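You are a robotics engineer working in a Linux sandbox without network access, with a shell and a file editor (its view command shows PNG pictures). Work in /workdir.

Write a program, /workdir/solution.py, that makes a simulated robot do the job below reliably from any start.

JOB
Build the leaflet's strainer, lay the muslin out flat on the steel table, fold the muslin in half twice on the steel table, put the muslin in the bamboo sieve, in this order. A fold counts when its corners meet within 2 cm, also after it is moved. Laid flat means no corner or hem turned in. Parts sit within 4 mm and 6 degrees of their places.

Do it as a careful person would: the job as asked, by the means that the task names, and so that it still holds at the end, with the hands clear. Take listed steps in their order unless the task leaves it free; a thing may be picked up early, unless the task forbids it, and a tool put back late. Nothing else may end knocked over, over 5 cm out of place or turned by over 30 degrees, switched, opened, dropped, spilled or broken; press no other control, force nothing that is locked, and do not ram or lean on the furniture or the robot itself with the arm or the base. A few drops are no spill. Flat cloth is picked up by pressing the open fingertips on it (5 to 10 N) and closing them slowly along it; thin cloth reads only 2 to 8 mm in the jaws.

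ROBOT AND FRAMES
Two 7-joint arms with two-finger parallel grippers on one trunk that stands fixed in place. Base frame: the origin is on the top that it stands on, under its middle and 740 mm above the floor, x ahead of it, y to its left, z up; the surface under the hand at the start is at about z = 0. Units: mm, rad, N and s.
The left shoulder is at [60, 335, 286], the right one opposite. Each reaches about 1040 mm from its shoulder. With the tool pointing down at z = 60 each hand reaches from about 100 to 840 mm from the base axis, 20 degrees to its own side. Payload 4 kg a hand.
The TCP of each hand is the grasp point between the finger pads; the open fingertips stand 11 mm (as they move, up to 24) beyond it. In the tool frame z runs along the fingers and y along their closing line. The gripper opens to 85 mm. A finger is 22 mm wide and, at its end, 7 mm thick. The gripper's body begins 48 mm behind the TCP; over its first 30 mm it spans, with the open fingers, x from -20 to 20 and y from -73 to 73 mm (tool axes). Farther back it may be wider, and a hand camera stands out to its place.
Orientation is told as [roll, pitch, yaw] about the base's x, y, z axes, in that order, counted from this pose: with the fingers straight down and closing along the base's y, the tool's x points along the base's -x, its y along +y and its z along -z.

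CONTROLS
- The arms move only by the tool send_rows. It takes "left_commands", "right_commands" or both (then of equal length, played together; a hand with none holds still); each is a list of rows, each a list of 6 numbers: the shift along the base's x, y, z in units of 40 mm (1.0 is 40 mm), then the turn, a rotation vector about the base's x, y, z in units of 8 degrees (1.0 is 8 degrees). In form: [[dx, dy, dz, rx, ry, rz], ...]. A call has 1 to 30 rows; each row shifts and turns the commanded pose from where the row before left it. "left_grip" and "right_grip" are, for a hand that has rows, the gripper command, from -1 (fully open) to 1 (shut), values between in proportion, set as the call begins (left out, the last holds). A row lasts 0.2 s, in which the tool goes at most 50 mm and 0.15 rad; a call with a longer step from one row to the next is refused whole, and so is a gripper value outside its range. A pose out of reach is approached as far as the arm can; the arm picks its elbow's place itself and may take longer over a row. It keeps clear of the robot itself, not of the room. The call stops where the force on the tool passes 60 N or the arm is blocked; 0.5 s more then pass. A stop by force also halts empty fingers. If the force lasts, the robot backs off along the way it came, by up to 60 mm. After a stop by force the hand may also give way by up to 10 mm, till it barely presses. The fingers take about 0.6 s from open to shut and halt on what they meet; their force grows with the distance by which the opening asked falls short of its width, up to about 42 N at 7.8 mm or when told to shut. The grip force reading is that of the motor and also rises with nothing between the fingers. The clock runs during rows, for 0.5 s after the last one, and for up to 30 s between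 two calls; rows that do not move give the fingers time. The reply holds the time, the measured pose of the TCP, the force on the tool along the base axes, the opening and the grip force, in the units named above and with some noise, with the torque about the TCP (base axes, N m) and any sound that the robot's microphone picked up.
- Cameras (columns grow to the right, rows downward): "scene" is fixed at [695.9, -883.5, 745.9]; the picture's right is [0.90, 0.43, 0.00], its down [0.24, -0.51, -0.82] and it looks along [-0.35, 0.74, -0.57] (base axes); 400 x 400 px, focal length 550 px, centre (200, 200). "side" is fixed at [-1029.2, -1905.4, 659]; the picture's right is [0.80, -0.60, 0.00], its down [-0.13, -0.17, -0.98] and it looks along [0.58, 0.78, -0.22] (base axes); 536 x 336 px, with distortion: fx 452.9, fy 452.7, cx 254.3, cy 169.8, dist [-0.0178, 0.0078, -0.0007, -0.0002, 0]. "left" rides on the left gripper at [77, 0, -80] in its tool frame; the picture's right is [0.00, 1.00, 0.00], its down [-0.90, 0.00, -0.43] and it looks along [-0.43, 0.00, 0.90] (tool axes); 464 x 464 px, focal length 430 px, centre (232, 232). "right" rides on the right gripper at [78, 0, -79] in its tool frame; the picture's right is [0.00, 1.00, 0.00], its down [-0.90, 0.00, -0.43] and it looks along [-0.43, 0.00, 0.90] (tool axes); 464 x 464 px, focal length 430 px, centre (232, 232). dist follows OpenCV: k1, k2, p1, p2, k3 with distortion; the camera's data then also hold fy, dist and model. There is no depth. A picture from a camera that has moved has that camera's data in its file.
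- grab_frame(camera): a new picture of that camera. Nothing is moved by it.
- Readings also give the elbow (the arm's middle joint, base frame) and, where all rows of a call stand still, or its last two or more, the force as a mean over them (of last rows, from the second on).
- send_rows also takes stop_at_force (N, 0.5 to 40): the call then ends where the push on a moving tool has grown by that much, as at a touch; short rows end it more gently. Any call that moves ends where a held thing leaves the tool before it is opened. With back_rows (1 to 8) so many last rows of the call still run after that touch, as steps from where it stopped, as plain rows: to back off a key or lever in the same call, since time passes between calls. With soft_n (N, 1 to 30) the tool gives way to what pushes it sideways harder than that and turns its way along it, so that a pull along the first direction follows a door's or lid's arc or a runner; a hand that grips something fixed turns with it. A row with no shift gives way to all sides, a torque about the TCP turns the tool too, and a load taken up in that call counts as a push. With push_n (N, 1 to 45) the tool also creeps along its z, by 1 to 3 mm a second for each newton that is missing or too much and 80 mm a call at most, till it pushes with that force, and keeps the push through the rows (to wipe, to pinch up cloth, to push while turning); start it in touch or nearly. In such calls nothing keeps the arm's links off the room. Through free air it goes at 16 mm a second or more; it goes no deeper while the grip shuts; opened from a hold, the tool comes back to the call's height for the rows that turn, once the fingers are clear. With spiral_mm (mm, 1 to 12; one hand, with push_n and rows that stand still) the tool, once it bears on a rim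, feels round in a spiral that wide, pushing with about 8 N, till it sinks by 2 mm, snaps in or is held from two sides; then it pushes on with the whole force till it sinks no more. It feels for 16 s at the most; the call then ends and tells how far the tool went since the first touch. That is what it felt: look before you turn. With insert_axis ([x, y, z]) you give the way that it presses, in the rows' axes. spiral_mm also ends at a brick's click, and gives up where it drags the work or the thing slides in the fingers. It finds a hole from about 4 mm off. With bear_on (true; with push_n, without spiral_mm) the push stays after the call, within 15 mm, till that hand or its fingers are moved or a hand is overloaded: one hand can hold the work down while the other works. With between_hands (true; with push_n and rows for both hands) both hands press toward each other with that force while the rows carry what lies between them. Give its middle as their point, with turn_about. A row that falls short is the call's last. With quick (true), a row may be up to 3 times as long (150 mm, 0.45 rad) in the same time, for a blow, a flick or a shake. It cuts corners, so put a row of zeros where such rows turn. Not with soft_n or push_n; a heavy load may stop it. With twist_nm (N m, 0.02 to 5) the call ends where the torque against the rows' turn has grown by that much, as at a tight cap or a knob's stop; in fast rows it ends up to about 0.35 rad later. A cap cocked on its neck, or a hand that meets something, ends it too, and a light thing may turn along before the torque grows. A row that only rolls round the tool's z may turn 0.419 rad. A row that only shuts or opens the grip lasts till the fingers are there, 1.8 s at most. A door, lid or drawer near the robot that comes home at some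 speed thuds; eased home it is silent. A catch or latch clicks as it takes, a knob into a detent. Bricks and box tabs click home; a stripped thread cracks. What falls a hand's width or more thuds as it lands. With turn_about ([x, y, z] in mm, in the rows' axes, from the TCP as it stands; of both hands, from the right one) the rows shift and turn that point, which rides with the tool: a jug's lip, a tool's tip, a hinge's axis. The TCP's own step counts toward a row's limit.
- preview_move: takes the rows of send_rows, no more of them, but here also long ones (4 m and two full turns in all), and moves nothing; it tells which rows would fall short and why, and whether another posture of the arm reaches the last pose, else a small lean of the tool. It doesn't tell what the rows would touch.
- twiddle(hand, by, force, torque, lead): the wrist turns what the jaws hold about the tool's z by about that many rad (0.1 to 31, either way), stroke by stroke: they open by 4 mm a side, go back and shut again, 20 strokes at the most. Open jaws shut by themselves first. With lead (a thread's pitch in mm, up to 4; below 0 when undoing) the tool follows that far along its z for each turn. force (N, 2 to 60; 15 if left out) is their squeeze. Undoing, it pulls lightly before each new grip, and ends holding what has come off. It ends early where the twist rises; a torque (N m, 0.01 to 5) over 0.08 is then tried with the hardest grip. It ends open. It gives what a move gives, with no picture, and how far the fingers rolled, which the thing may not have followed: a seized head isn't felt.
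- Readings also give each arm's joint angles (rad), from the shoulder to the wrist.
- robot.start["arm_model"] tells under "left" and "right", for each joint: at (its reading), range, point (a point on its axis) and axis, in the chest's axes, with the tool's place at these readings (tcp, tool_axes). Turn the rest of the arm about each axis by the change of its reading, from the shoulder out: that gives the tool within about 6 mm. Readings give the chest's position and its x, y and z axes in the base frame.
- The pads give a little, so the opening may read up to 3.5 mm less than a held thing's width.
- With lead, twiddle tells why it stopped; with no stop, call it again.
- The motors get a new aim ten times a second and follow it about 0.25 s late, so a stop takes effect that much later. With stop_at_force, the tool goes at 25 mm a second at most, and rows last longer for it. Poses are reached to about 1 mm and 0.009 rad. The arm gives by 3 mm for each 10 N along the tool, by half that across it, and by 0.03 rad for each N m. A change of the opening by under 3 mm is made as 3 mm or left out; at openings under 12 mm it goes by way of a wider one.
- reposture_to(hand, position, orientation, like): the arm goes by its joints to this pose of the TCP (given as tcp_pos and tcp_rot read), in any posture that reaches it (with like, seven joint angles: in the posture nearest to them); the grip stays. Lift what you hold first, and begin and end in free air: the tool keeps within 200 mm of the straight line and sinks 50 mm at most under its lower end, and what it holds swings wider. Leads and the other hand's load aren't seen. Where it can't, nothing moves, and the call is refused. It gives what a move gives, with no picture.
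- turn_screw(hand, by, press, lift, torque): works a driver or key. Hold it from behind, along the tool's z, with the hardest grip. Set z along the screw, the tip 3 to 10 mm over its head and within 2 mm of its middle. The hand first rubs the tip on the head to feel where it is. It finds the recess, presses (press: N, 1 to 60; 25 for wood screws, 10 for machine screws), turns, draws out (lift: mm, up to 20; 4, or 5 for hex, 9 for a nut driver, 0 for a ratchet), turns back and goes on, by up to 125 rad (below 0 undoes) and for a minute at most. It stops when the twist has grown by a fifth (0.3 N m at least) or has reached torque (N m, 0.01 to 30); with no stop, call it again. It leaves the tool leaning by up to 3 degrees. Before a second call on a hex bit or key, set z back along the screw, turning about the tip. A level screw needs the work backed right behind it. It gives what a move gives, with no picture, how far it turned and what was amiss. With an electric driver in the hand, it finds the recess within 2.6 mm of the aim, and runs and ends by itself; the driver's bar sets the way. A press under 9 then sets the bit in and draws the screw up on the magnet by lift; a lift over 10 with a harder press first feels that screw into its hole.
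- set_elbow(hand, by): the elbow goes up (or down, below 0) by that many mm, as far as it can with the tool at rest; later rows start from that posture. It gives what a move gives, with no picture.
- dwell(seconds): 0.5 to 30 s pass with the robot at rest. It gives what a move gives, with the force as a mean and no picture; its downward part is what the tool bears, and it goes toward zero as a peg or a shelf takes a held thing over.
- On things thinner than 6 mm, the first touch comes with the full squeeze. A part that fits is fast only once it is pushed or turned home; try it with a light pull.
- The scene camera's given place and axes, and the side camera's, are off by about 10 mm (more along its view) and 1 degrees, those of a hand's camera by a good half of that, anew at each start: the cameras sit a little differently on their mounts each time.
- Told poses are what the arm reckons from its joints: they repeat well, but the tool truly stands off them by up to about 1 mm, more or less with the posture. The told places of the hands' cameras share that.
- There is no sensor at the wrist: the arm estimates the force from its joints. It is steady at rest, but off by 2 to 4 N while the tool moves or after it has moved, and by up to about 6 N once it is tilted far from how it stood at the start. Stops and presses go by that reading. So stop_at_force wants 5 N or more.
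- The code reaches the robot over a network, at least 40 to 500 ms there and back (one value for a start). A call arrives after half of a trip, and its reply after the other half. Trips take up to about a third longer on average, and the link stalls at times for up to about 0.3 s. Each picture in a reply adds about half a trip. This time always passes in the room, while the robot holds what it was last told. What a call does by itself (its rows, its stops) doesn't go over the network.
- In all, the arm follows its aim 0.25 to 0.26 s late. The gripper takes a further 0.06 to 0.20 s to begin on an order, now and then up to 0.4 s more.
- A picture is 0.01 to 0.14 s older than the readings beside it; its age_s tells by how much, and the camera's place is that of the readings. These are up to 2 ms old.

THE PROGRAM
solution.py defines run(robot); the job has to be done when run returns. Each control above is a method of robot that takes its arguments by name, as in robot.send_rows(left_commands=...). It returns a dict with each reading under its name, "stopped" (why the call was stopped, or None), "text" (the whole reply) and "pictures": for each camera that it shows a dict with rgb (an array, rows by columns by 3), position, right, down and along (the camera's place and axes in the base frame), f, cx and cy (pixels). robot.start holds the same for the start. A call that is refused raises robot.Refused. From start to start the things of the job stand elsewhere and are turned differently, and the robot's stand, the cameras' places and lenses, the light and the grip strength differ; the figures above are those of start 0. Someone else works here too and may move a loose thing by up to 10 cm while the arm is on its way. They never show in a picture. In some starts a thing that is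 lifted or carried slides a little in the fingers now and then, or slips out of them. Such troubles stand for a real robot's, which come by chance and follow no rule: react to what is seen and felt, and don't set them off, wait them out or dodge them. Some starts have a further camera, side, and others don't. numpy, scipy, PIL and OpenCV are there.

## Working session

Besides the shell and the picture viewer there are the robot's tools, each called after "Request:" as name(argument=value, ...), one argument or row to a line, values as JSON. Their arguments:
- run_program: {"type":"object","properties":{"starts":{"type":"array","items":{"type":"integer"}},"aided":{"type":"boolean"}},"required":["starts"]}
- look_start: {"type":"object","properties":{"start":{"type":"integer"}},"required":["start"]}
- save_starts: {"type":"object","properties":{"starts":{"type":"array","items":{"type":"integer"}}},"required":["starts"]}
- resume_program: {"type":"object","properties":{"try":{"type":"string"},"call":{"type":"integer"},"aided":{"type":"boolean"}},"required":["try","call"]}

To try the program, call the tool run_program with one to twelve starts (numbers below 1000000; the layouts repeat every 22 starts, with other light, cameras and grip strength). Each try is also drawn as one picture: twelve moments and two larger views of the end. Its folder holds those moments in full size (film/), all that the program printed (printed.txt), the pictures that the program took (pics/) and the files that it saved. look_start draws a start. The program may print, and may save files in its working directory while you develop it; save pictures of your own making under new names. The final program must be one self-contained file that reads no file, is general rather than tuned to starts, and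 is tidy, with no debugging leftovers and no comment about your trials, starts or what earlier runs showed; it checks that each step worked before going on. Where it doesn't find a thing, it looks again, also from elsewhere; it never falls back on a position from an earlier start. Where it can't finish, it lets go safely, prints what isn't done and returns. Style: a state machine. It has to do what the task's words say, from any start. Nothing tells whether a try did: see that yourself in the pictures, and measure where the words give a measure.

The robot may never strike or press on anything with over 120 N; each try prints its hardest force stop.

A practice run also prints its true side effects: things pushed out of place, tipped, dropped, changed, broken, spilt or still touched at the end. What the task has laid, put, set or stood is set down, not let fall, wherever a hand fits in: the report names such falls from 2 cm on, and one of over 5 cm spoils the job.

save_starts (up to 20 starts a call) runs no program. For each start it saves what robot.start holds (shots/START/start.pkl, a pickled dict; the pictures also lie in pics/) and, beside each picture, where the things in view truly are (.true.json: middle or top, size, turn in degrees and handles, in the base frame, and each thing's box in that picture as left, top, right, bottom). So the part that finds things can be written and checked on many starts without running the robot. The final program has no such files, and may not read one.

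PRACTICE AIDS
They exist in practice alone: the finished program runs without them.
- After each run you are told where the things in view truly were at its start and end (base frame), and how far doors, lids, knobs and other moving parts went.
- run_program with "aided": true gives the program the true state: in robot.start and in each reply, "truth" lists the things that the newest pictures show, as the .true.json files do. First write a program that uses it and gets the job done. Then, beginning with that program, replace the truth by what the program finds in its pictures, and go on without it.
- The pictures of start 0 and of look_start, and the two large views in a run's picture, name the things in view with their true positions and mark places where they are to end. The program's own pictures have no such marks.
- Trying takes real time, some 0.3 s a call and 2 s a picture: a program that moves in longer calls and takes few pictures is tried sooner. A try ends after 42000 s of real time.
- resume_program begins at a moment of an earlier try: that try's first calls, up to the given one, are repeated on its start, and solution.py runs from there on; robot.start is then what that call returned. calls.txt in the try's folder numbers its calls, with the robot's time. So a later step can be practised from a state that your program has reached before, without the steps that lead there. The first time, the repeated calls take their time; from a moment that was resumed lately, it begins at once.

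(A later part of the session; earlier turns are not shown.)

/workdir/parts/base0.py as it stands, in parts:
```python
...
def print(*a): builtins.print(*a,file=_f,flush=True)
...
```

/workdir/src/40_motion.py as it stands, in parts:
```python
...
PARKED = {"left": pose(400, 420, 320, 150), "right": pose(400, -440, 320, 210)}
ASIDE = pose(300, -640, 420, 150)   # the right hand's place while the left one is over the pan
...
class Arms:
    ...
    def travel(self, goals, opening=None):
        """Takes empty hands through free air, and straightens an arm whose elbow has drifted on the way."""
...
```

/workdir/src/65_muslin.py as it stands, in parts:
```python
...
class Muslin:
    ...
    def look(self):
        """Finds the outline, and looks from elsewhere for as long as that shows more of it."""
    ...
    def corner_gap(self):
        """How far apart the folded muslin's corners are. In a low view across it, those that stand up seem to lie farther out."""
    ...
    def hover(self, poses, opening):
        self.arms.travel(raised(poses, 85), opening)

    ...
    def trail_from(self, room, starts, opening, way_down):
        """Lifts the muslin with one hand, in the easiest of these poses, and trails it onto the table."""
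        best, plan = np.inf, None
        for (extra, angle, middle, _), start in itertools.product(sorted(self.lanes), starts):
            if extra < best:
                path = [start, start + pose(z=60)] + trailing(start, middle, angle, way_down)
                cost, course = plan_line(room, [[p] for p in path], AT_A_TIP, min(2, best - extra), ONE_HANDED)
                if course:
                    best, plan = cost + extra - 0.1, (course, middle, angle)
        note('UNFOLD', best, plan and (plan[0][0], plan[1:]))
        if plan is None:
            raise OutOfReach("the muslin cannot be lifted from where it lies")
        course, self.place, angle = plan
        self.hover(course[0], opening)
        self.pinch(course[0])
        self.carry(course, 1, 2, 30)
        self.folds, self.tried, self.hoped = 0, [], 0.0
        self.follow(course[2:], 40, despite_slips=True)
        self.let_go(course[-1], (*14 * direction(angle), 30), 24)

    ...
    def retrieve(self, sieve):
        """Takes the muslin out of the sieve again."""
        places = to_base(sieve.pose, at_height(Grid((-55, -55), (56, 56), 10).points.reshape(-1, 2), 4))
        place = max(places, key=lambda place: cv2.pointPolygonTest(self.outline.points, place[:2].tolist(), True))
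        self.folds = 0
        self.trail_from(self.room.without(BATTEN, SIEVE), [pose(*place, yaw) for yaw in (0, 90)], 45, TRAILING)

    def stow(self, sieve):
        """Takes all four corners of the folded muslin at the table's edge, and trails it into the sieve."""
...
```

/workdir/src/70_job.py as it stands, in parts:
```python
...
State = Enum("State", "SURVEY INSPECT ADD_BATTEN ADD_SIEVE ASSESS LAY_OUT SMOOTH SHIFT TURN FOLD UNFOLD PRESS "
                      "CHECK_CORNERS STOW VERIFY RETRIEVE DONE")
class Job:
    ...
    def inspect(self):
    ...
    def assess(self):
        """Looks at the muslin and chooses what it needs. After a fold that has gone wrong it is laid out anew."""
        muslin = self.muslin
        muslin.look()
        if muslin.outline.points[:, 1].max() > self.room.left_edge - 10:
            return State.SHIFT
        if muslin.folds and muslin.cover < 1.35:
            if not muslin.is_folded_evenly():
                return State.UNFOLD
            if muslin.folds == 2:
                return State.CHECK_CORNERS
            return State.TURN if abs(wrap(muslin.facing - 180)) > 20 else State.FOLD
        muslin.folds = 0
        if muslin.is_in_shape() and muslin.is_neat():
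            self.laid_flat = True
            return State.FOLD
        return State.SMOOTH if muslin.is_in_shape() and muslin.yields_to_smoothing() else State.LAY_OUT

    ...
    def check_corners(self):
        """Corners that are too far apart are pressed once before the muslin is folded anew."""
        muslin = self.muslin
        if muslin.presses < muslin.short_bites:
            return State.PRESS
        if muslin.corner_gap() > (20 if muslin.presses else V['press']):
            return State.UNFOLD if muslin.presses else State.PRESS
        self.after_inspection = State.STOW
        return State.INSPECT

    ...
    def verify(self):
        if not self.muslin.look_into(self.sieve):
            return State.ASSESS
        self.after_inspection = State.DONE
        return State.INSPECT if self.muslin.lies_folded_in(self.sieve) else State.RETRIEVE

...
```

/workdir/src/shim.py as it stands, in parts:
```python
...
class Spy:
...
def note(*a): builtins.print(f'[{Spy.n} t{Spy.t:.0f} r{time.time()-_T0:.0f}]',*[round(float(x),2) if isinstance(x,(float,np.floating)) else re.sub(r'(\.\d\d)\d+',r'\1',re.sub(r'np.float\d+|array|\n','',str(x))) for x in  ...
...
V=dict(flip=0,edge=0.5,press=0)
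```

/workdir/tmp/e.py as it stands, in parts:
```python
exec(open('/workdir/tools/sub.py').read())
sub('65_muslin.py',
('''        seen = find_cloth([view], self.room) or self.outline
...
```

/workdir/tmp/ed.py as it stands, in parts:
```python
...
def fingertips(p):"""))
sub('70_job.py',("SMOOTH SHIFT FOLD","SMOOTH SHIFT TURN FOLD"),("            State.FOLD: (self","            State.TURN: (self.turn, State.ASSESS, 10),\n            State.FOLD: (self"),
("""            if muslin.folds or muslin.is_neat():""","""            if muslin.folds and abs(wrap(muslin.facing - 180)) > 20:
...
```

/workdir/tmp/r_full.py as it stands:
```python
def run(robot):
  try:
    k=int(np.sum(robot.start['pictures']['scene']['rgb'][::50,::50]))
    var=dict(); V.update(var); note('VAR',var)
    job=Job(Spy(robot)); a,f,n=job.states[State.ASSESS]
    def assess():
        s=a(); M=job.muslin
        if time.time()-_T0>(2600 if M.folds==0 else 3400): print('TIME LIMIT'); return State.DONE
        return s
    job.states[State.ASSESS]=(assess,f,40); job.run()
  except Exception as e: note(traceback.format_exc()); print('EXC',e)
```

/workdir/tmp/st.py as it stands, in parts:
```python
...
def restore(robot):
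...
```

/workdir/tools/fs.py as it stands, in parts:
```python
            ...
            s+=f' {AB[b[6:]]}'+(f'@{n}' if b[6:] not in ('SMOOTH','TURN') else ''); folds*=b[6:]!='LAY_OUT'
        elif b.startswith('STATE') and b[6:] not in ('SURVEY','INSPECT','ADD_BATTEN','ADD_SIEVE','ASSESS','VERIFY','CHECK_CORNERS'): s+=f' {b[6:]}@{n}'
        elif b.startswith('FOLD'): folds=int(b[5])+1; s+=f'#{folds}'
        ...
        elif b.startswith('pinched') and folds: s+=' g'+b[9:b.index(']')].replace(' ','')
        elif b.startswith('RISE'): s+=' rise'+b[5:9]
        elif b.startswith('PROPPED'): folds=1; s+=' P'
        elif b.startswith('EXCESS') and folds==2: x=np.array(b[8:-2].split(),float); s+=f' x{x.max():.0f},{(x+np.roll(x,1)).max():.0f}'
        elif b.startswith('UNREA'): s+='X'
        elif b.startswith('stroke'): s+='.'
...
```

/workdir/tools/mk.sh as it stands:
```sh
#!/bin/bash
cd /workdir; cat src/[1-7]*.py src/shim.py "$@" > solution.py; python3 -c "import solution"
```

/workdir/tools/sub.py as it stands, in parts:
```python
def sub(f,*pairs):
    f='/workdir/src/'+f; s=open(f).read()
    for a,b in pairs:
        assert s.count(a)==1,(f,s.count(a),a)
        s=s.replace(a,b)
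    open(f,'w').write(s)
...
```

```bash
cd /workdir; python3 - <<'E'
exec(open('/workdir/tools/sub.py').read())
sub('65_muslin.py',('''        course, self.place, angle = plan
        self.hover(course[0], opening)
''','''        course, self.place, angle = plan
        self.arms.travel({"right": ASIDE} if "left" in course[0] else {"left": PARKED["left"]})
        self.hover(course[0], opening)
'''))
sub('70_job.py',('''                return State.CHECK_CORNERS
''','''                return State.CHECK_CORNERS if muslin.presses > muslin.short_bites else State.PRESS
'''),('''        """Corners that are too far apart are pressed once before the muslin is folded anew."""
        muslin = self.muslin
        if muslin.presses < muslin.short_bites:
            return State.PRESS
        if muslin.corner_gap() > (20 if muslin.presses else V['press']):
            return State.UNFOLD if muslin.presses else State.PRESS
''','''        if self.muslin.corner_gap() > 21:
            return State.UNFOLD
'''))
E
cat > tmp/r.py <<'E'
def run(robot):
  try:
    job=restore(Spy(robot)); M=job.muslin; M.folds=2; M.facing=270; M.loose=3; M.place=np.array([400,312.])
    M.look()
    job.stow(); note(job.verify()); job.retrieve(); note(job.verify()); M.look(); job.inspect()
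  except Exception as e: note(traceback.format_exc()); print('EXC',e)
E
tools/mk.sh tmp/st.py tmp/r.py; grep -v -E 'hems|off |stroke' runs/089_start172/log.txt | sed -n '/BUILT/,$p' | cut -c1-260; cat tools/ort.py
```

```text
[114 t259 r317] BUILT
[114 t259 r317] STATE ASSESS
[120 t270 r328] LOOK 4 0.2 [159.9 103.8 142.1 166.8] [17.4  6.9 10.8 11.4] [256.3 -93.4] [([[367, -131, 3], [345, -59, 1], [178, -75, 1], [214, -183, 1]], 59.0, 0.23, [75, 114, 162, 168, 180, 197])]
[120 t270 r328] STATE LAY_OUT
[120 t270 r328] PAIR [(1.81), (1.89), (1.91)]
[120 t270 r340] GRASP 45 False quick 135 [310 130]
[125 t299 r467] pinched [2.0, 3.7] [([-0.3,  0.8]), ([-0.7, -4.4])]
[128 t309 r570] stretch 287 200.52 [2.0, 2.0]
[129 t311 r594]    ! send_rows ['right hand out of reach, approached as far as the arm can: row 6 (row 6: joint 1 at its end (1 is at the shoulder); short by 5.0 mm and 0.0 rad)']
[131 t313 r609]    ! send_rows ['right hand out of reach, approached as far as the arm can: row 2 (row 2: joint 1 at its end (1 is at the shoulder); short by 5.0 mm and 0.0 rad)']
[132 t315 r610] STATE ASSESS
[133 t317 r612]    ! send_rows ['right hand out of reach, approached as far as the arm can: row 8 (row 8: joint 1 at its end (1 is at the shoulder); short by 3.0 mm and 0.12 rad)']
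[134 t318 r613] SETBACK the left hand fell short of its place
[136 t328 r623]    ! reposture_to []
[136 t328 r623] STATE ASSESS
[142 t335 r632] LOOK 4 0.26 [660.7 420.3  44.8 225.2] [ 91.8 270.1  16.4   5.6] [396.7  35.5] [([[469, 87, 20], [539, 61, 1], [272, -48, 1], [290, -60, 7]], 35.0, 0.28, [22, 77, 232, 240, 277, 288])]
[142 t335 r632] STATE LAY_OUT
[142 t335 r632] PAIR [(0.84), (1.96), (2.66)]
[142 t335 r635] GRASP 45 False  270 [310. 200.]
[147 t355 r772] pinched [3.1, 2.0] [([6.2, 4.4]), ([-5.1, -6.1])]
[151 t367 r914] stretch 287 286.24 [2.0, 3.1]
[155 t376 r1006] STATE ASSESS
[157 t389 r1017]    ! reposture_to []
[159 t389 r1019] LOOK 2 0.46 [198.9 248.6 385.1 230.4] [20.6 12.   8.9 91.8] [305.  134.8] [([[324, 202, 1], [149, 79, 1], [339, 282, 1], [464, 58, 12]], 40.0, 0.48, [81, 201, 214, 257, 278, 316])]
[159 t389 r1019] STATE LAY_OUT
[159 t389 r1019] PAIR [(1.14), (1.56), (1.69)]
[159 t389 r1021] GRASP 45 False  270 [310. 200.]
[164 t411 r1149] pinched [2.7, 2.7] [([27.5,  2.1]), ([-25.2,  -1.4])]
[168 t424 r1309] stretch 287 288.0 [2.4, 2.4]
[172 t433 r1389] STATE ASSESS
[174 t445 r1399]    ! reposture_to []
[176 t445 r1401] LOOK 2 0.46 [208.8 279.5 309.5 166.6] [21.5 17.  24.6 23.4] [299.6 106.2] [([[306, 251, 11], [449, 23, 1], [357, -12, 1], [147, 49, 7]], 36.0, 0.48, [98, 219, 257, 268, 269, 303])]
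[176 t445 r1401] STATE LAY_OUT
[176 t445 r1401] PAIR [(2.82), (2.86), (3.36)]
[176 t445 r1405] GRASP 45 False  270 [310. 200.]
[181 t464 r1465] pinched [1.7, 2.0] [([-0.4,  0.7]), ([0.5, 0.3])]
[184 t474 r1559] stretch 287 250.17 [2.0, 1.7]
[188 t484 r1635] STATE ASSESS
[191 t499 r1648]    ! reposture_to []
[193 t499 r1650] LOOK 2 0.82 [305.  276.5 313.1 252.1] [ 8.5  8.3 11.2  8.2] [295.6 176.1] [([[458, 68, 6], [426, 320, 16], [122, 285, 1], [181, 57, 4]], 23.0, 0.83, [236, 254, 277, 306, 360, 400])]
[193 t499 r1650] STATE SMOOTH
[193 t499 r1650] PASS 0
[219 t588 r2000] STATE ASSESS
[222 t591 r2005] LOOK 2 0.84 [296.  281.6 309.1 258.1] [14.9  8.2  8.9 10.3] [294.6 169.1] [([[467, 56, 4], [430, 324, 12], [124, 281, 1], [193, -2, 18]], 23.0, 0.85, [271, 280, 292, 309, 403, 410])]
[222 t591 r2005] STATE SMOOTH
[222 t591 r2005] PASS 1
[261 t725 r2516] STATE ASSESS
[264 t728 r2521] LOOK 2 0.84 [295.1 285.7 307.3 255.3] [11.8  8.8  9.1  9.5] [292.3 166.4] [([[460, 50, 3], [429, 321, 12], [123, 277, 1], [182, -9, 15]], 19.0, 0.85, [273, 284, 292, 309, 406, 412])]
[264 t728 r2521] STATE LAY_OUT
[264 t728 r2526] GRASP 0 True quick 60 [340 140]
[268 t745 r2570] pinched [2.0, 2.4] [([ 1.2, -1.8]), ([1.5, 2.3])]
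[271 t751 r2625] stretch 259 255.93 [2.0, 2.0]
[275 t760 r2682] STATE ASSESS
[277 t768 r2688]    ! reposture_to []
[279 t768 r2689] LOOK 2 0.86 [309.7 316.6 304.5 253.6] [11.4  9.6 26.7 24.9] [344.2 163.8] [([[544, 196, 1], [387, -34, 1], [136, 144, 2], [293, 293, 25]], 25.0, 0.88, [218, 270, 278, 308, 341, 411])]
# ort.py COLS HALF CELL run:lookindex ...
exec(open('/workdir/tools/lib.py').read())
ims=[];lab=[]
for a in sys.argv[4:]:
    d,j=a.split(':'); d=glob.glob(f'/workdir/runs/{d}')[0]; room=room_of(d)
    l=[l for l in open(d+'/log.txt') if ' LOOK ' in l][int(j)]; n=int(l[1:].split()[0]); k=int(l.split('LOOK ')[1].split()[0])
    VS=[loadc(x,room) for x in [x for x in sorted(glob.glob(d+'/p*.pkl')) if int(x.split('/p')[-1][:-4])<=n][-k:]]
    o=find_cloth(VS,room); ims.append(ortho(VS,o,half=float(sys.argv[2]),cell=float(sys.argv[3]))); lab.append(d[-8:]+':'+str(n))
mont(ims,int(sys.argv[1]),'/workdir/tmp/v.png',lab)
```

Request:
resume_program(
  try="089_start175",
  call=221,
  aided=true,
)

```text
start 175: the program ran to its end; ended at 713 s after 55 calls; force stops 0; side effects: none; picture: runs/091_start175/film.png
truly, at the start (base frame, mm): sieve batten middle [616.0, 275.0, 13.0], turned -107.0 degrees; sieve batten middle [465.0, 233.0, 13.0], turned -97.0 degrees; bamboo sieve middle [262.0, 221.0, 21.0], turned 10.0 degrees; muslin middle [279.0, -47.0, 15.0], its own corners [[398.0, -53.0, 1.0], [326.0, 3.0, 2.0], [189.0, -74.0, 1.0], [226.0, -156.0, 1.0]], 25% lying open; steel table top [320.0, -4.0, 0.0], turned 90.0 degrees; bamboo sieve top [262.0, 221.0, 4.0], turned -170.0 degrees; strainer leaflet middle [619.0, -98.0, 133.0], turned -88.0 degrees; light switch rocker middle [734.0, 200.0, 453.0], turned to 7.0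 degrees (shut -7.0, open 7.0); blue syrup pan middle [340.0, -320.0, 38.0], turned 0.0 degrees
truly, at the end (base frame, mm): sieve batten middle [340.0, -265.0, 79.0], turned -180.0 degrees; sieve batten middle [341.0, -375.0, 79.0], turned 0.0 degrees; bamboo sieve middle [341.0, -319.0, 104.0], turned 0.0 degrees; muslin middle [297.0, 238.0, 9.0], its own corners [[210.0, 409.0, 7.0], [287.0, 334.0, 16.0], [372.0, 172.0, 1.0], [333.0, 284.0, 1.0]], 36% lying open; steel table top [320.0, -4.0, 0.0], turned 90.0 degrees; bamboo sieve top [341.0, -319.0, 87.0], turned -180.0 degrees; blue syrup pan middle [340.0, -320.0, 38.0], turned 0.0 degrees; strainer leaflet middle [619.0, -98.0, 133.0], turned -88.0 degrees; light switch rocker middle [734.0, 200.0, 453.0], turned to 7.0 degrees (shut -7.0, open 7.0)
truly, parts that move: light switch rocker turns from -7 (shut) to 7 (open) degrees: 7 at the start, 7 to 7 on the way, 7 at the end
```

```bash
cd /workdir; cut -c1-330 runs/091*/log.txt; python3 tools/ort.py 4 280 1.5 089_start172:0 089_start172:1 089_start172:2 089_start172:3 089_start172:4 089_start172:5 089_start172:6 089_start172:7
```

```text
[4 t578 r9] LOOK 2 0.24 [155.5 152.9 162.  152.4] [ 9.2  9.7 11.7  7.5] [401.2 312.3] [([[481, 387, 6], [462, 391, 16], [473, 388, 22], [481, 384, 1]], 22.0, 0.26, [6, 13, 18, 22, 23, 25])]
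[4 t578 r10] STOW [([180.,   0.,  90.]), ([225.2,   0. ,  38. ]), ([225.2,   0. ,  32. ]), ([225.2,   0. ,  31. ]), ([225.2,   0. ,  36. ]), ([225.2,   0. ,  39. ])]
[4 t578 r10] SLIDE 0.0 [{'left': ([401.2, 312.3,  24. , 135. ,   0. ,   0. ])}, {'left': ([390., 330.,  24., 135.,   0.,   0.])}, {'left': ([390., 330.,  24., 180.,   0.,   0.])}, {'left': ([360. , 378.2,  24. , 180. ,   0. ,   0. ])}]
[14 t601 r54] slid [ 0.6 -8.9]
[18 t613 r61] snap b [[365, 483, -11], [352, 481, 4], [360, 484, 7], [367, 474, -21]] (19.0, 0.26, [9, 14, 19, 20, 30, 31])
[21 t619 r71] pinched [2.9] [ 2.2 -0.6  6.2]
[22 t619 r73] snap c [[364, 485, 0], [357, 485, 1], [360, 484, 1], [368, 471, 0]] (19.0, 0.26, [3, 4, 7, 15, 15, 18])
[26 t631 r137] snap o [[404, -375, 363], [400, -380, 363], [403, -379, 362], [412, -378, 352]] (363.0, 0.09, [3, 4, 6, 13, 14, 16])
[33 t650 r191] END ((1.05), ([4.2, 8.1, 8.7, 4.9])) [([[270, -241, 95], [268, -248, 101], [272, -248, 101], [273, -238, 88]], 105.0, 0.26, [4, 8, 9, 9, 16, 17])]
[33 t650 r191] State.INSPECT
[33 t650 r191] UNFOLD -1.26 ({'left': ([ 346.4, -321.7,  113. ,  270. ,   -6. ,    0. ])}, (([310., 248.]), 270))
[36 t662 r201] off [([-0.5,  1.5])]
[37 t665 r212] off [([-0.1, -0.7])]
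[38 t670 r251] pinched [8.8] [([ 0.6, -2.2])]
[47 t694 r316] END None [([[210, 409, 7], [287, 334, 16], [372, 172, 1], [333, 284, 1]], 32.0, 0.36, [70, 108, 119, 175, 184, 287])]
[47 t694 r316] State.ASSESS
[50 t700 r321] LOOK 2 0.34 [223.3 186.3 393.3 150.8] [38.2 19.8 72.1 22.2] [293.1 244.9] [([[210, 409, 7], [287, 334, 16], [372, 172, 1], [333, 284, 1]], 32.0, 0.36, [70, 108, 119, 175, 184, 287])]
[55 t712 r330] panfit [ 340.6 -321.     0.     0.1   -0.     0. ] 0.35 1.0
[55 t712 r330] pan [ 340.6 -321.     0.     0.1   -0.     0. ] [(([ 341.3, -319.4,   84. ,    0.2,   -0.2,   -0. ]), (0.97))] [([340.0, -320.0, 38.0], 0.0, 0)] [([340.0, -265.0, 79.0], -180.0, 0), ([341.0, -375.0, 79.0], 0.0, 0), ([341.0, -319.0, 104.0], 0.0, 0)]
[55 t712 r330] BUILT
```

View /workdir/tmp/v.png

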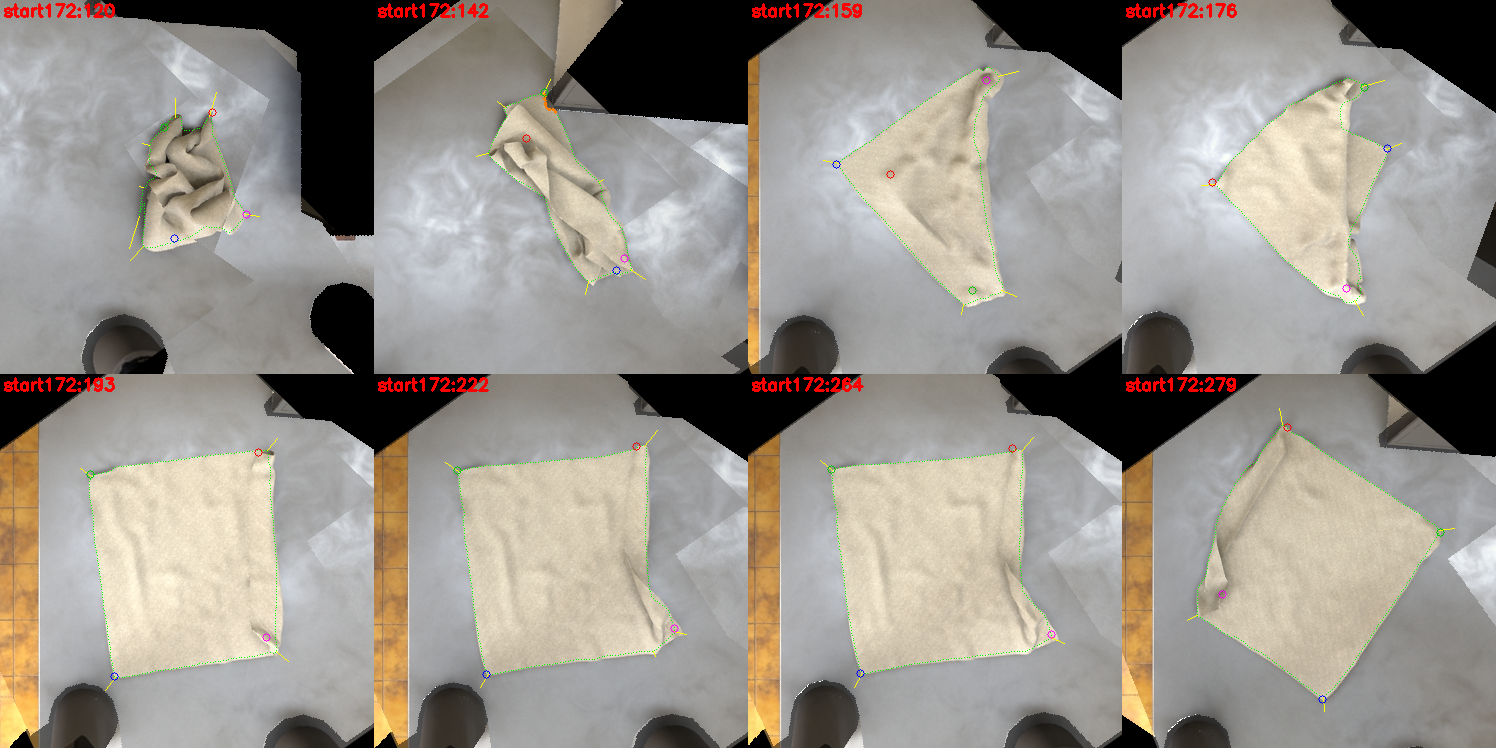

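```bash
cd /workdir; sed -i 's/2600 if M.folds==0 else 3400/5000 if M.folds==0 else 6000/; s/(assess,f,40)/(assess,f,70)/' tmp/r_full.py; python3 - <<'E'
s=open('tools/fs.py').read()
s=s.replace("'VERIFY','CHECK_CORNERS')","'VERIFY','CHECK_CORNERS')").replace("s+=' rise'+b[5:9]","s+=' rise%.0f,%.0f'%(float(b.split()[1]),float(b.split()[-1]) if b.split()[-1][0] not in 'TF' else 0)")
s=s.replace("elif b.startswith('UNREA')","elif b.startswith('EXCESS') and folds==1 and ' tu' not in s: s+=' x'+str(np.round(np.array(b[8:-1].split(),float)).astype(int).tolist()).replace(' ','')\n        elif b.startswith('UNFOLD'): folds=0\n        elif b.startswith('UNREA')").replace("b[8:-2].split()","b[8:-1].split()")
open('tools/fs.py','w').write(s)
E
tools/mk.sh tmp/r_full.py
```

```text
(no output)
```

Request:
run_program(
  starts=[176,178,179,180,181,182,183,184,185,186,187,188],
  aided=true,
)

```text
start 176: the program ran to its end; ended at 1361 s after 620 calls; force stops 0; side effects: none; picture: runs/092_start176/film.png
truly, at the start (base frame, mm): sieve batten middle [520.0, 203.0, 13.0], turned -94.0 degrees; sieve batten middle [342.0, 234.0, 13.0], turned -103.0 degrees; bamboo sieve middle [162.0, 147.0, 21.0], turned 3.0 degrees; muslin middle [270.0, -79.0, 14.0], its own corners [[385.0, -82.0, 1.0], [323.0, -18.0, 2.0], [193.0, -106.0, 1.0], [182.0, -171.0, 1.0]], 24% lying open; steel table top [320.0, -54.0, 0.0], turned 90.0 degrees; bamboo sieve top [162.0, 147.0, 4.0], turned -177.0 degrees; strainer leaflet middle [612.0, -175.0, 133.0], turned -95.0 degrees; light switch rocker middle [734.0, 150.0, 453.0], turned to 7.0 degrees (shut -7.0, open 7.0); blue syrup pan middle [340.0, -370.0, 38.0], turned 0.0 degrees
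truly, at the end (base frame, mm): sieve batten middle [340.0, -315.0, 79.0], turned 0.0 degrees; sieve batten middle [339.0, -425.0, 79.0], turned -180.0 degrees; bamboo sieve middle [340.0, -369.0, 104.0], turned 0.0 degrees; muslin middle [325.0, 80.0, 8.0], its own corners [[182.0, 93.0, 8.0], [209.0, 102.0, 1.0], [498.0, 57.0, 18.0], [478.0, 75.0, 9.0]], 28% lying open; steel table top [320.0, -54.0, 0.0], turned 90.0 degrees; bamboo sieve top [340.0, -369.0, 87.0], turned -180.0 degrees; blue syrup pan middle [340.0, -370.0, 38.0], turned 0.0 degrees; strainer leaflet middle [612.0, -175.0, 133.0], turned -95.0 degrees; light switch rocker middle [734.0, 150.0, 453.0], turned to 7.0 degrees (shut -7.0, open 7.0)
truly, parts that move: light switch rocker turns from -7 (shut) to 7 (open) degrees: 7 at the start, 7 to 7 on the way, 7 at the end
ADD_BATTEN: the batten is not between the fingers
ADD_BATTEN: stopped in row 20 (right hand): the held thing left the tool; the commanded pose is now the measured one
TIME LIMIT
Done.

start 178: the program ran to its end; ended at 728 s after 287 calls; force stops 0; side effects: none; picture: runs/092_start178/film.png
truly, at the start (base frame, mm): sieve batten middle [411.0, 173.0, 13.0], turned -99.0 degrees; sieve batten middle [571.0, 226.0, 13.0], turned -63.0 degrees; bamboo sieve middle [206.0, 151.0, 21.0], turned -90.0 degrees; muslin middle [327.0, -89.0, 14.0], its own corners [[438.0, -74.0, 1.0], [353.0, -16.0, 1.0], [257.0, -122.0, 2.0], [345.0, -202.0, 2.0]], 23% lying open; bamboo sieve top [206.0, 151.0, 4.0], turned 90.0 degrees; strainer leaflet middle [595.0, -178.0, 133.0], turned -95.0 degrees; blue syrup pan middle [340.0, -370.0, 38.0], turned 0.0 degrees; light switch rocker middle [735.0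, 150.0, 453.0], turned to 7.0 degrees (shut -7.0, open 7.0)
truly, at the end (base frame, mm): sieve batten middle [341.0, -425.0, 79.0], turned 180.0 degrees; sieve batten middle [340.0, -315.0, 79.0], turned 0.0 degrees; bamboo sieve middle [340.0, -373.0, 104.0], turned -90.0 degrees; muslin middle [343.0, -367.0, 90.0], its own corners [[265.0, -294.0, 88.0], [266.0, -297.0, 89.0], [266.0, -293.0, 97.0], [270.0, -295.0, 97.0]], 25% lying open; steel table top [320.0, -55.0, 0.0], turned 90.0 degrees; bamboo sieve top [340.0, -373.0, 87.0], turned 180.0 degrees; blue syrup pan middle [340.0, -370.0, 38.0], turned 0.0 degrees; strainer leaflet middle [595.0, -178.0, 133.0], turned -95.0 degrees
truly, parts that move: light switch rocker turns from -7 (shut) to 7 (open) degrees: 7 at the start, 7 to 7 on the way, 7 at the end
Done.

start 179: the program ran to its end; ended at 644 s after 275 calls; force stops 0; side effects: none; picture: runs/092_start179/film.png
truly, at the start (base frame, mm): sieve batten middle [441.0, 201.0, 13.0], turned -97.0 degrees; sieve batten middle [594.0, 263.0, 13.0], turned -97.0 degrees; bamboo sieve middle [253.0, 229.0, 21.0], turned 81.0 degrees; muslin middle [241.0, -55.0, 17.0], its own corners [[346.0, -100.0, 1.0], [317.0, -1.0, 1.0], [139.0, -34.0, 1.0], [206.0, -158.0, 1.0]], 23% lying open; steel table top [320.0, -54.0, 0.0], turned 90.0 degrees; bamboo sieve top [253.0, 229.0, 4.0], turned -99.0 degrees; strainer leaflet middle [590.0, -122.0, 133.0], turned -89.0 degrees; light switch rocker middle [734.0, 150.0, 453.0], turned to 7.0 degrees (shut -7.0, open 7.0); blue syrup pan middle [340.0, -370.0, 38.0], turned 0.0 degrees
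truly, at the end (base frame, mm): sieve batten middle [341.0, -425.0, 79.0], turned 180.0 degrees; sieve batten middle [341.0, -314.0, 79.0], turned 180.0 degrees; bamboo sieve middle [340.0, -370.0, 104.0], turned 90.0 degrees; muslin middle [345.0, -369.0, 90.0], its own corners [[267.0, -297.0, 97.0], [272.0, -297.0, 99.0], [263.0, -297.0, 89.0], [265.0, -302.0, 94.0]], 25% lying open; steel table top [320.0, -54.0, 0.0], turned 90.0 degrees; bamboo sieve top [340.0, -370.0, 87.0], turned -180.0 degrees; blue syrup pan middle [340.0, -370.0, 38.0], turned 0.0 degrees; strainer leaflet middle [590.0, -122.0, 133.0], turned -89.0 degrees; light switch rocker middle [734.0, 150.0, 453.0], turned to 7.0 degrees (shut -7.0, open 7.0)
truly, parts that move: light switch rocker turns from -7 (shut) to 7 (open) degrees: 7 at the start, 7 to 7 on the way, 7 at the end
Done.

start 180: the program ran to its end; ended at 1579 s after 578 calls; force stops 0; side effects: none; picture: runs/092_start180/film.png
truly, at the start (base frame, mm): sieve batten middle [461.0, 293.0, 13.0], turned -87.0 degrees; sieve batten middle [596.0, 263.0, 13.0], turned -66.0 degrees; bamboo sieve middle [284.0, 243.0, 21.0], turned 165.0 degrees; muslin middle [324.0, -47.0, 14.0], its own corners [[443.0, -46.0, 1.0], [369.0, 4.0, 1.0], [231.0, -73.0, 1.0], [270.0, -164.0, 1.0]], 26% lying open; steel table top [320.0, -4.0, 0.0], turned 90.0 degrees; bamboo sieve top [284.0, 243.0, 4.0], turned -15.0 degrees; strainer leaflet middle [591.0, -132.0, 133.0], turned -88.0 degrees; light switch rocker middle [735.0, 200.0, 453.0], turned to 7.0 degrees (shut -7.0, open 7.0); blue syrup pan middle [340.0, -320.0, 38.0], turned 0.0 degrees
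truly, at the end (base frame, mm): sieve batten middle [340.0, -375.0, 79.0], turned 0.0 degrees; sieve batten middle [341.0, -265.0, 79.0], turned 0.0 degrees; bamboo sieve middle [341.0, -319.0, 104.0], turned -180.0 degrees; muslin middle [350.0, -320.0, 96.0], its own corners [[265.0, -253.0, 89.0], [264.0, -259.0, 92.0], [266.0, -265.0, 96.0], [279.0, -253.0, 93.0]], 24% lying open; steel table top [320.0, -4.0, 0.0], turned 90.0 degrees; bamboo sieve top [341.0, -319.0, 87.0], turned -180.0 degrees; blue syrup pan middle [340.0, -320.0, 38.0], turned 0.0 degrees; strainer leaflet middle [593.0, -148.0, 133.0], turned -86.0 degrees; light switch rocker middle [735.0, 200.0, 453.0], turned to 7.0 degrees (shut -7.0, open 7.0)
truly, parts that move: light switch rocker turns from -7 (shut) to 7 (open) degrees: 7 at the start, 7 to 7 on the way, 7 at the end
ADD_BATTEN: stopped in row 5 (right hand): the held thing left the tool; the commanded pose is now the measured one
ADD_BATTEN: the fingers met something above the batten
Done.

start 181: the program ran to its end; ended at 667 s after 272 calls; force stops 0; side effects: none; picture: runs/092_start181/film.png
truly, at the start (base frame, mm): sieve batten middle [433.0, 271.0, 13.0], turned -93.0 degrees; sieve batten middle [573.0, 263.0, 13.0], turned -107.0 degrees; bamboo sieve middle [277.0, 226.0, 21.0], turned 8.0 degrees; muslin middle [345.0, -60.0, 15.0], its own corners [[461.0, -95.0, 3.0], [402.0, -29.0, 1.0], [254.0, -65.0, 1.0], [276.0, -157.0, 1.0]], 25% lying open; steel table top [320.0, -4.0, 0.0], turned 90.0 degrees; bamboo sieve top [277.0, 226.0, 4.0], turned -172.0 degrees; strainer leaflet middle [577.0, -129.0, 133.0], turned -91.0 degrees; light switch rocker middle [734.0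, 200.0, 453.0], turned to 7.0 degrees (shut -7.0, open 7.0); blue syrup pan middle [340.0, -320.0, 38.0], turned 0.0 degrees
truly, at the end (base frame, mm): sieve batten middle [340.0, -375.0, 79.0], turned 0.0 degrees; sieve batten middle [340.0, -265.0, 79.0], turned 180.0 degrees; bamboo sieve middle [340.0, -319.0, 104.0], turned 0.0 degrees; muslin middle [348.0, -322.0, 91.0], its own corners [[284.0, -237.0, 92.0], [291.0, -238.0, 91.0], [282.0, -237.0, 88.0], [280.0, -240.0, 90.0]], 25% lying open; steel table top [320.0, -4.0, 0.0], turned 90.0 degrees; bamboo sieve top [340.0, -319.0, 87.0], turned 180.0 degrees; blue syrup pan middle [340.0, -320.0, 38.0], turned 0.0 degrees; light switch rocker middle [734.0, 200.0, 453.0], turned to 7.0 degrees (shut -7.0, open 7.0); strainer leaflet middle [578.0, -131.0, 133.0], turned -91.0 degrees
truly, parts that move: light switch rocker turns from -7 (shut) to 7 (open) degrees: 7 at the start, 7 to 7 on the way, 7 at the end
Done.

start 182: the program ran to its end; ended at 1299 s after 694 calls; force stops 0; side effects: muslin on the floor; picture: runs/092_start182/film.png
truly, at the start (base frame, mm): sieve batten middle [459.0, 272.0, 13.0], turned -90.0 degrees; sieve batten middle [621.0, 278.0, 13.0], turned -93.0 degrees; bamboo sieve middle [248.0, 205.0, 21.0], turned 9.0 degrees; muslin middle [382.0, -44.0, 13.0], its own corners [[496.0, -64.0, 1.0], [445.0, 15.0, 2.0], [317.0, -115.0, 1.0], [361.0, -145.0, 1.0]], 23% lying open; steel table top [320.0, -4.0, 0.0], turned 90.0 degrees; bamboo sieve top [248.0, 205.0, 4.0], turned -171.0 degrees; strainer leaflet middle [612.0, -137.0, 133.0], turned -88.0 degrees; light switch rocker middle [734.0, 200.0, 453.0], turned to 7.0 degrees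 (shut -7.0, open 7.0); blue syrup pan middle [340.0, -320.0, 38.0], turned 0.0 degrees
truly, at the end (base frame, mm): sieve batten middle [339.0, -375.0, 79.0], turned 0.0 degrees; sieve batten middle [340.0, -265.0, 79.0], turned 0.0 degrees; bamboo sieve middle [340.0, -317.0, 104.0], turned 0.0 degrees; muslin middle [363.0, 492.0, -729.0], its own corners [[293.0, 571.0, -739.0], [370.0, 577.0, -730.0], [388.0, 604.0, -739.0], [289.0, 523.0, -739.0]], 30% lying open; steel table top [320.0, -4.0, 0.0], turned 90.0 degrees; bamboo sieve top [340.0, -317.0, 87.0], turned -180.0 degrees; blue syrup pan middle [340.0, -320.0, 38.0], turned 0.0 degrees; light switch rocker middle [734.0, 200.0, 453.0], turned to 7.0 degrees (shut -7.0, open 7.0); strainer leaflet middle [612.0, -137.0, 133.0], turned -88.0 degrees
truly, parts that move: light switch rocker turns from -7 (shut) to 7 (open) degrees: 7 at the start, 7 to 7 on the way, 7 at the end
ADD_BATTEN: the batten is not between the fingers
ASSESS: the muslin is not in view on the table
ASSESS: the muslin is not in view on the table
ASSESS: the muslin is not in view on the table
ASSESS: the muslin is not in view on the table
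ASSESS: the muslin is not in view on the table
ASSESS: the muslin is not in view on the table
ASSESS: the muslin is not in view on the table
ASSESS: the muslin is not in view on the table
ASSESS: the muslin is not in view on the table
ASSESS: the muslin is not in view on the table
ASSESS: the muslin is not in view on the table
ASSESS: the muslin is not in view on the table
ASSESS: the muslin is not in view on the table
ASSESS: the muslin is not in view on the table
ASSESS: the muslin is not in view on the table
ASSESS: the muslin is not in view on the table
ASSESS: the muslin is not in view on the table
ASSESS: the muslin is not in view on the table
ASSESS: the muslin is not in view on the table
ASSESS: the muslin is not in view on the table
ASSESS: the muslin is not in view on the table
Not done: folding the muslin twice, putting the muslin in the sieve.

start 183: the program ran to its end; ended at 1071 s after 423 calls; force stops 0; side effects: none; picture: runs/092_start183/film.png
truly, at the start (base frame, mm): sieve batten middle [474.0, 302.0, 13.0], turned -90.0 degrees; sieve batten middle [592.0, 279.0, 13.0], turned 89.0 degrees; bamboo sieve middle [295.0, 264.0, 21.0], turned 170.0 degrees; muslin middle [302.0, -28.0, 11.0], its own corners [[416.0, -55.0, 1.0], [367.0, 20.0, 2.0], [212.0, -26.0, 1.0], [192.0, -158.0, 1.0]], 30% lying open; steel table top [320.0, -4.0, 0.0], turned 90.0 degrees; bamboo sieve top [295.0, 264.0, 4.0], turned -10.0 degrees; strainer leaflet middle [593.0, -94.0, 133.0], turned -91.0 degrees; light switch rocker middle [735.0, 200.0, 453.0], turned to 7.0 degrees (shut -7.0, open 7.0); blue syrup pan middle [340.0, -320.0, 38.0], turned 0.0 degrees
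truly, at the end (base frame, mm): sieve batten middle [340.0, -374.0, 79.0], turned 0.0 degrees; sieve batten middle [340.0, -264.0, 79.0], turned 0.0 degrees; bamboo sieve middle [341.0, -319.0, 104.0], turned 180.0 degrees; muslin middle [340.0, -317.0, 91.0], its own corners [[266.0, -240.0, 98.0], [270.0, -243.0, 102.0], [271.0, -245.0, 102.0], [272.0, -240.0, 88.0]], 25% lying open; steel table top [320.0, -4.0, 0.0], turned 90.0 degrees; bamboo sieve top [341.0, -319.0, 87.0], turned 180.0 degrees; blue syrup pan middle [340.0, -320.0, 38.0], turned 0.0 degrees; light switch rocker middle [735.0, 200.0, 453.0], turned to 7.0 degrees (shut -7.0, open 7.0)
truly, parts that move: light switch rocker turns from -7 (shut) to 7 (open) degrees: 7 at the start, 7 to 7 on the way, 7 at the end
LAY_OUT: the muslin is not between the fingers
LAY_OUT: stopped in row 1 (right hand): the arm was blocked (forearm on the other arm); the commanded pose is now the measured one
ASSESS: the right hand fell short of its place
Done.

start 184: the program ran to its end; ended at 672 s after 288 calls; force stops 0; side effects: none; picture: runs/092_start184/film.png
truly, at the start (base frame, mm): sieve batten middle [455.0, 307.0, 13.0], turned -90.0 degrees; sieve batten middle [605.0, 271.0, 13.0], turned -72.0 degrees; bamboo sieve middle [269.0, 246.0, 21.0], turned 28.0 degrees; muslin middle [327.0, -68.0, 15.0], its own corners [[445.0, -82.0, 1.0], [393.0, -8.0, 1.0], [276.0, -82.0, 4.0], [253.0, -160.0, 1.0]], 24% lying open; steel table top [320.0, -4.0, 0.0], turned 90.0 degrees; bamboo sieve top [269.0, 246.0, 4.0], turned -152.0 degrees; light switch rocker middle [734.0, 200.0, 453.0], turned to 7.0 degrees (shut -7.0, open 7.0); strainer leaflet middle [608.0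, -121.0, 133.0], turned -95.0 degrees; blue syrup pan middle [340.0, -320.0, 38.0], turned 0.0 degrees
truly, at the end (base frame, mm): sieve batten middle [340.0, -375.0, 79.0], turned 0.0 degrees; sieve batten middle [340.0, -265.0, 79.0], turned 0.0 degrees; bamboo sieve middle [341.0, -320.0, 104.0], turned 0.0 degrees; muslin middle [335.0, -323.0, 90.0], its own corners [[259.0, -248.0, 95.0], [263.0, -251.0, 96.0], [269.0, -249.0, 97.0], [257.0, -246.0, 93.0]], 26% lying open; steel table top [320.0, -4.0, 0.0], turned 90.0 degrees; bamboo sieve top [341.0, -320.0, 87.0], turned 180.0 degrees; blue syrup pan middle [340.0, -320.0, 38.0], turned 0.0 degrees; light switch rocker middle [734.0, 200.0, 453.0], turned to 7.0 degrees (shut -7.0, open 7.0); strainer leaflet middle [608.0, -121.0, 133.0], turned -95.0 degrees
truly, parts that move: light switch rocker turns from -7 (shut) to 7 (open) degrees: 7 at the start, 7 to 7 on the way, 7 at the end
ADD_BATTEN: stopped in row 4 (right hand): the held thing left the tool; the commanded pose is now the measured one
Done.

start 185: the program ran to its end; ended at 553 s after 326 calls; force stops 0; side effects: none; picture: runs/092_start185/film.png
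truly, at the start (base frame, mm): sieve batten middle [465.0, 250.0, 13.0], turned -90.0 degrees; sieve batten middle [602.0, 236.0, 13.0], turned 137.0 degrees; bamboo sieve middle [283.0, 208.0, 21.0], turned 72.0 degrees; muslin middle [299.0, -77.0, 16.0], its own corners [[401.0, -110.0, 1.0], [358.0, -21.0, 2.0], [204.0, -40.0, 4.0], [217.0, -161.0, 1.0]], 21% lying open; steel table top [320.0, -54.0, 0.0], turned 90.0 degrees; bamboo sieve top [283.0, 208.0, 4.0], turned -108.0 degrees; strainer leaflet middle [620.0, -113.0, 133.0], turned -93.0 degrees; light switch rocker middle [734.0, 150.0, 453.0], turned to 7.0 degrees (shut -7.0, open 7.0); blue syrup pan middle [340.0, -370.0, 38.0], turned 0.0 degrees
truly, at the end (base frame, mm): sieve batten middle [340.0, -425.0, 79.0], turned 0.0 degrees; sieve batten middle [423.0, 176.0, 41.0], turned -178.0 degrees; bamboo sieve middle [283.0, 208.0, 21.0], turned 72.0 degrees; muslin middle [299.0, -77.0, 16.0], its own corners [[401.0, -110.0, 1.0], [358.0, -21.0, 2.0], [204.0, -40.0, 4.0], [217.0, -161.0, 1.0]], 21% lying open; steel table top [320.0, -54.0, 0.0], turned 90.0 degrees; bamboo sieve top [283.0, 208.0, 4.0], turned -108.0 degrees; blue syrup pan middle [340.0, -370.0, 38.0], turned 0.0 degrees; light switch rocker middle [734.0, 150.0, 453.0], turned to 7.0 degrees (shut -7.0, open 7.0)
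truly, parts that move: light switch rocker turns from -7 (shut) to 7 (open) degrees: 7 at the start, 7 to 7 on the way, 7 at the end
ADD_BATTEN: stopped in row 5 (left hand): the held thing left the tool; the commanded pose is now the measured one
ADD_BATTEN: the batten is not where it was
ADD_BATTEN: stopped in row 11 (left hand): the held thing left the tool; the commanded pose is now the measured one
ADD_BATTEN: no loose batten is in view
ADD_BATTEN: no loose batten is in view
ADD_BATTEN: no loose batten is in view
ADD_BATTEN: no loose batten is in view
ADD_BATTEN: no loose batten is in view
ADD_BATTEN: no loose batten is in view
ADD_BATTEN: no loose batten is in view
ADD_BATTEN: no loose batten is in view
ADD_BATTEN: no loose batten is in view
ADD_BATTEN: no loose batten is in view
ADD_BATTEN: no loose batten is in view
ADD_BATTEN: no loose batten is in view
Not done: building the strainer, laying the muslin out flat, folding the muslin twice, putting the muslin in the sieve.

start 186: the program ran to its end; ended at 1745 s after 615 calls; force stops 0; side effects: none; picture: runs/092_start186/film.png
truly, at the start (base frame, mm): sieve batten middle [448.0, 312.0, 13.0], turned -98.0 degrees; sieve batten middle [594.0, 312.0, 13.0], turned -66.0 degrees; bamboo sieve middle [244.0, 220.0, 21.0], turned 95.0 degrees; muslin middle [380.0, -42.0, 16.0], its own corners [[486.0, -92.0, 1.0], [465.0, 6.0, 2.0], [295.0, -72.0, 1.0], [323.0, -144.0, 1.0]], 24% lying open; steel table top [320.0, -4.0, 0.0], turned 90.0 degrees; bamboo sieve top [244.0, 220.0, 4.0], turned -85.0 degrees; strainer leaflet middle [600.0, -118.0, 133.0], turned -83.0 degrees; light switch rocker middle [734.0, 200.0, 453.0], turned to 7.0 degrees (shut -7.0, open 7.0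); blue syrup pan middle [340.0, -320.0, 38.0], turned 0.0 degrees
truly, at the end (base frame, mm): sieve batten middle [340.0, -375.0, 79.0], turned 0.0 degrees; sieve batten middle [340.0, -265.0, 79.0], turned 0.0 degrees; bamboo sieve middle [341.0, -319.0, 104.0], turned 90.0 degrees; muslin middle [341.0, 202.0, 2.0], its own corners [[554.0, 263.0, 4.0], [279.0, 402.0, 11.0], [132.0, 144.0, 3.0], [391.0, 50.0, 1.0]], 90% lying open; steel table top [320.0, -4.0, 0.0], turned 90.0 degrees; bamboo sieve top [341.0, -319.0, 87.0], turned 180.0 degrees; blue syrup pan middle [340.0, -320.0, 38.0], turned 0.0 degrees; light switch rocker middle [734.0, 200.0, 453.0], turned to 7.0 degrees (shut -7.0, open 7.0); strainer leaflet middle [600.0, -118.0, 133.0], turned -83.0 degrees
truly, parts that move: light switch rocker turns from -7 (shut) to 7 (open) degrees: 7 at the start, 7 to 7 on the way, 7 at the end
TIME LIMIT
Done.

start 187: the program ran to its end; ended at 1749 s after 634 calls; force stops 0; side effects: none; picture: runs/092_start187/film.png
truly, at the start (base frame, mm): sieve batten middle [460.0, 290.0, 13.0], turned -88.0 degrees; sieve batten middle [575.0, 210.0, 13.0], turned -91.0 degrees; bamboo sieve middle [311.0, 260.0, 21.0], turned 3.0 degrees; muslin middle [349.0, 15.0, 15.0], its own corners [[467.0, -4.0, 4.0], [419.0, 71.0, 1.0], [286.0, -18.0, 1.0], [314.0, -83.0, 3.0]], 24% lying open; steel table top [320.0, -4.0, 0.0], turned 90.0 degrees; bamboo sieve top [311.0, 260.0, 4.0], turned -177.0 degrees; strainer leaflet middle [605.0, -160.0, 133.0], turned -92.0 degrees; light switch rocker middle [735.0, 200.0, 453.0], turned to 7.0 degrees (shut -7.0, open 7.0); blue syrup pan middle [340.0, -320.0, 38.0], turned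 0.0 degrees
truly, at the end (base frame, mm): sieve batten middle [340.0, -266.0, 79.0], turned 0.0 degrees; sieve batten middle [340.0, -375.0, 79.0], turned 0.0 degrees; bamboo sieve middle [339.0, -320.0, 104.0], turned 0.0 degrees; muslin middle [333.0, 214.0, 5.0], its own corners [[311.0, 270.0, 6.0], [347.0, 49.0, 17.0], [340.0, 289.0, 1.0], [335.0, 418.0, 5.0]], 60% lying open; steel table top [320.0, -4.0, 0.0], turned 90.0 degrees; bamboo sieve top [339.0, -320.0, 87.0], turned -180.0 degrees; blue syrup pan middle [340.0, -320.0, 38.0], turned 0.0 degrees; strainer leaflet middle [603.0, -179.0, 133.0], turned -90.0 degrees; light switch rocker middle [735.0, 200.0, 453.0], turned to 7.0 degrees (shut -7.0, open 7.0)
truly, parts that move: light switch rocker turns from -7 (shut) to 7 (open) degrees: 7 at the start, 7 to 7 on the way, 7 at the end
LAY_OUT: the muslin is not between the fingers
LAY_OUT: stopped in row 3 (right hand): the held thing left the tool; the commanded pose is now the measured one
TIME LIMIT
Done.

start 188: the program ran to its end; ended at 735 s after 318 calls; force stops 0; side effects: none; picture: runs/092_start188/film.png
truly, at the start (base frame, mm): sieve batten middle [495.0, 222.0, 13.0], turned -89.0 degrees; sieve batten middle [629.0, 295.0, 13.0], turned -80.0 degrees; bamboo sieve middle [269.0, 219.0, 21.0], turned -100.0 degrees; muslin middle [258.0, -27.0, 16.0], its own corners [[380.0, 12.0, 2.0], [315.0, 80.0, 2.0], [193.0, -60.0, 1.0], [263.0, -137.0, 1.0]], 27% lying open; steel table top [320.0, -4.0, 0.0], turned 90.0 degrees; bamboo sieve top [269.0, 219.0, 4.0], turned 80.0 degrees; strainer leaflet middle [602.0, -176.0, 133.0], turned -91.0 degrees; blue syrup pan middle [340.0, -320.0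, 38.0], turned 0.0 degrees; light switch rocker middle [735.0, 200.0, 453.0], turned to 7.0 degrees (shut -7.0, open 7.0)
truly, at the end (base frame, mm): sieve batten middle [340.0, -375.0, 79.0], turned 0.0 degrees; sieve batten middle [341.0, -265.0, 79.0], turned 0.0 degrees; bamboo sieve middle [341.0, -319.0, 104.0], turned -90.0 degrees; muslin middle [339.0, -321.0, 92.0], its own corners [[273.0, -241.0, 91.0], [272.0, -244.0, 90.0], [271.0, -247.0, 95.0], [270.0, -252.0, 95.0]], 24% lying open; steel table top [320.0, -4.0, 0.0], turned 90.0 degrees; bamboo sieve top [341.0, -319.0, 87.0], turned 180.0 degrees; blue syrup pan middle [340.0, -320.0, 38.0], turned 0.0 degrees; strainer leaflet middle [602.0, -176.0, 133.0], turned -91.0 degrees; light switch rocker middle [735.0, 200.0, 453.0], turned to 7.0 degrees (shut -7.0, open 7.0)
truly, parts that move: light switch rocker turns from -7 (shut) to 7 (open) degrees: 7 at the start, 7 to 7 on the way, 7 at the end
ADD_BATTEN: the batten is not between the fingers
Done.
```

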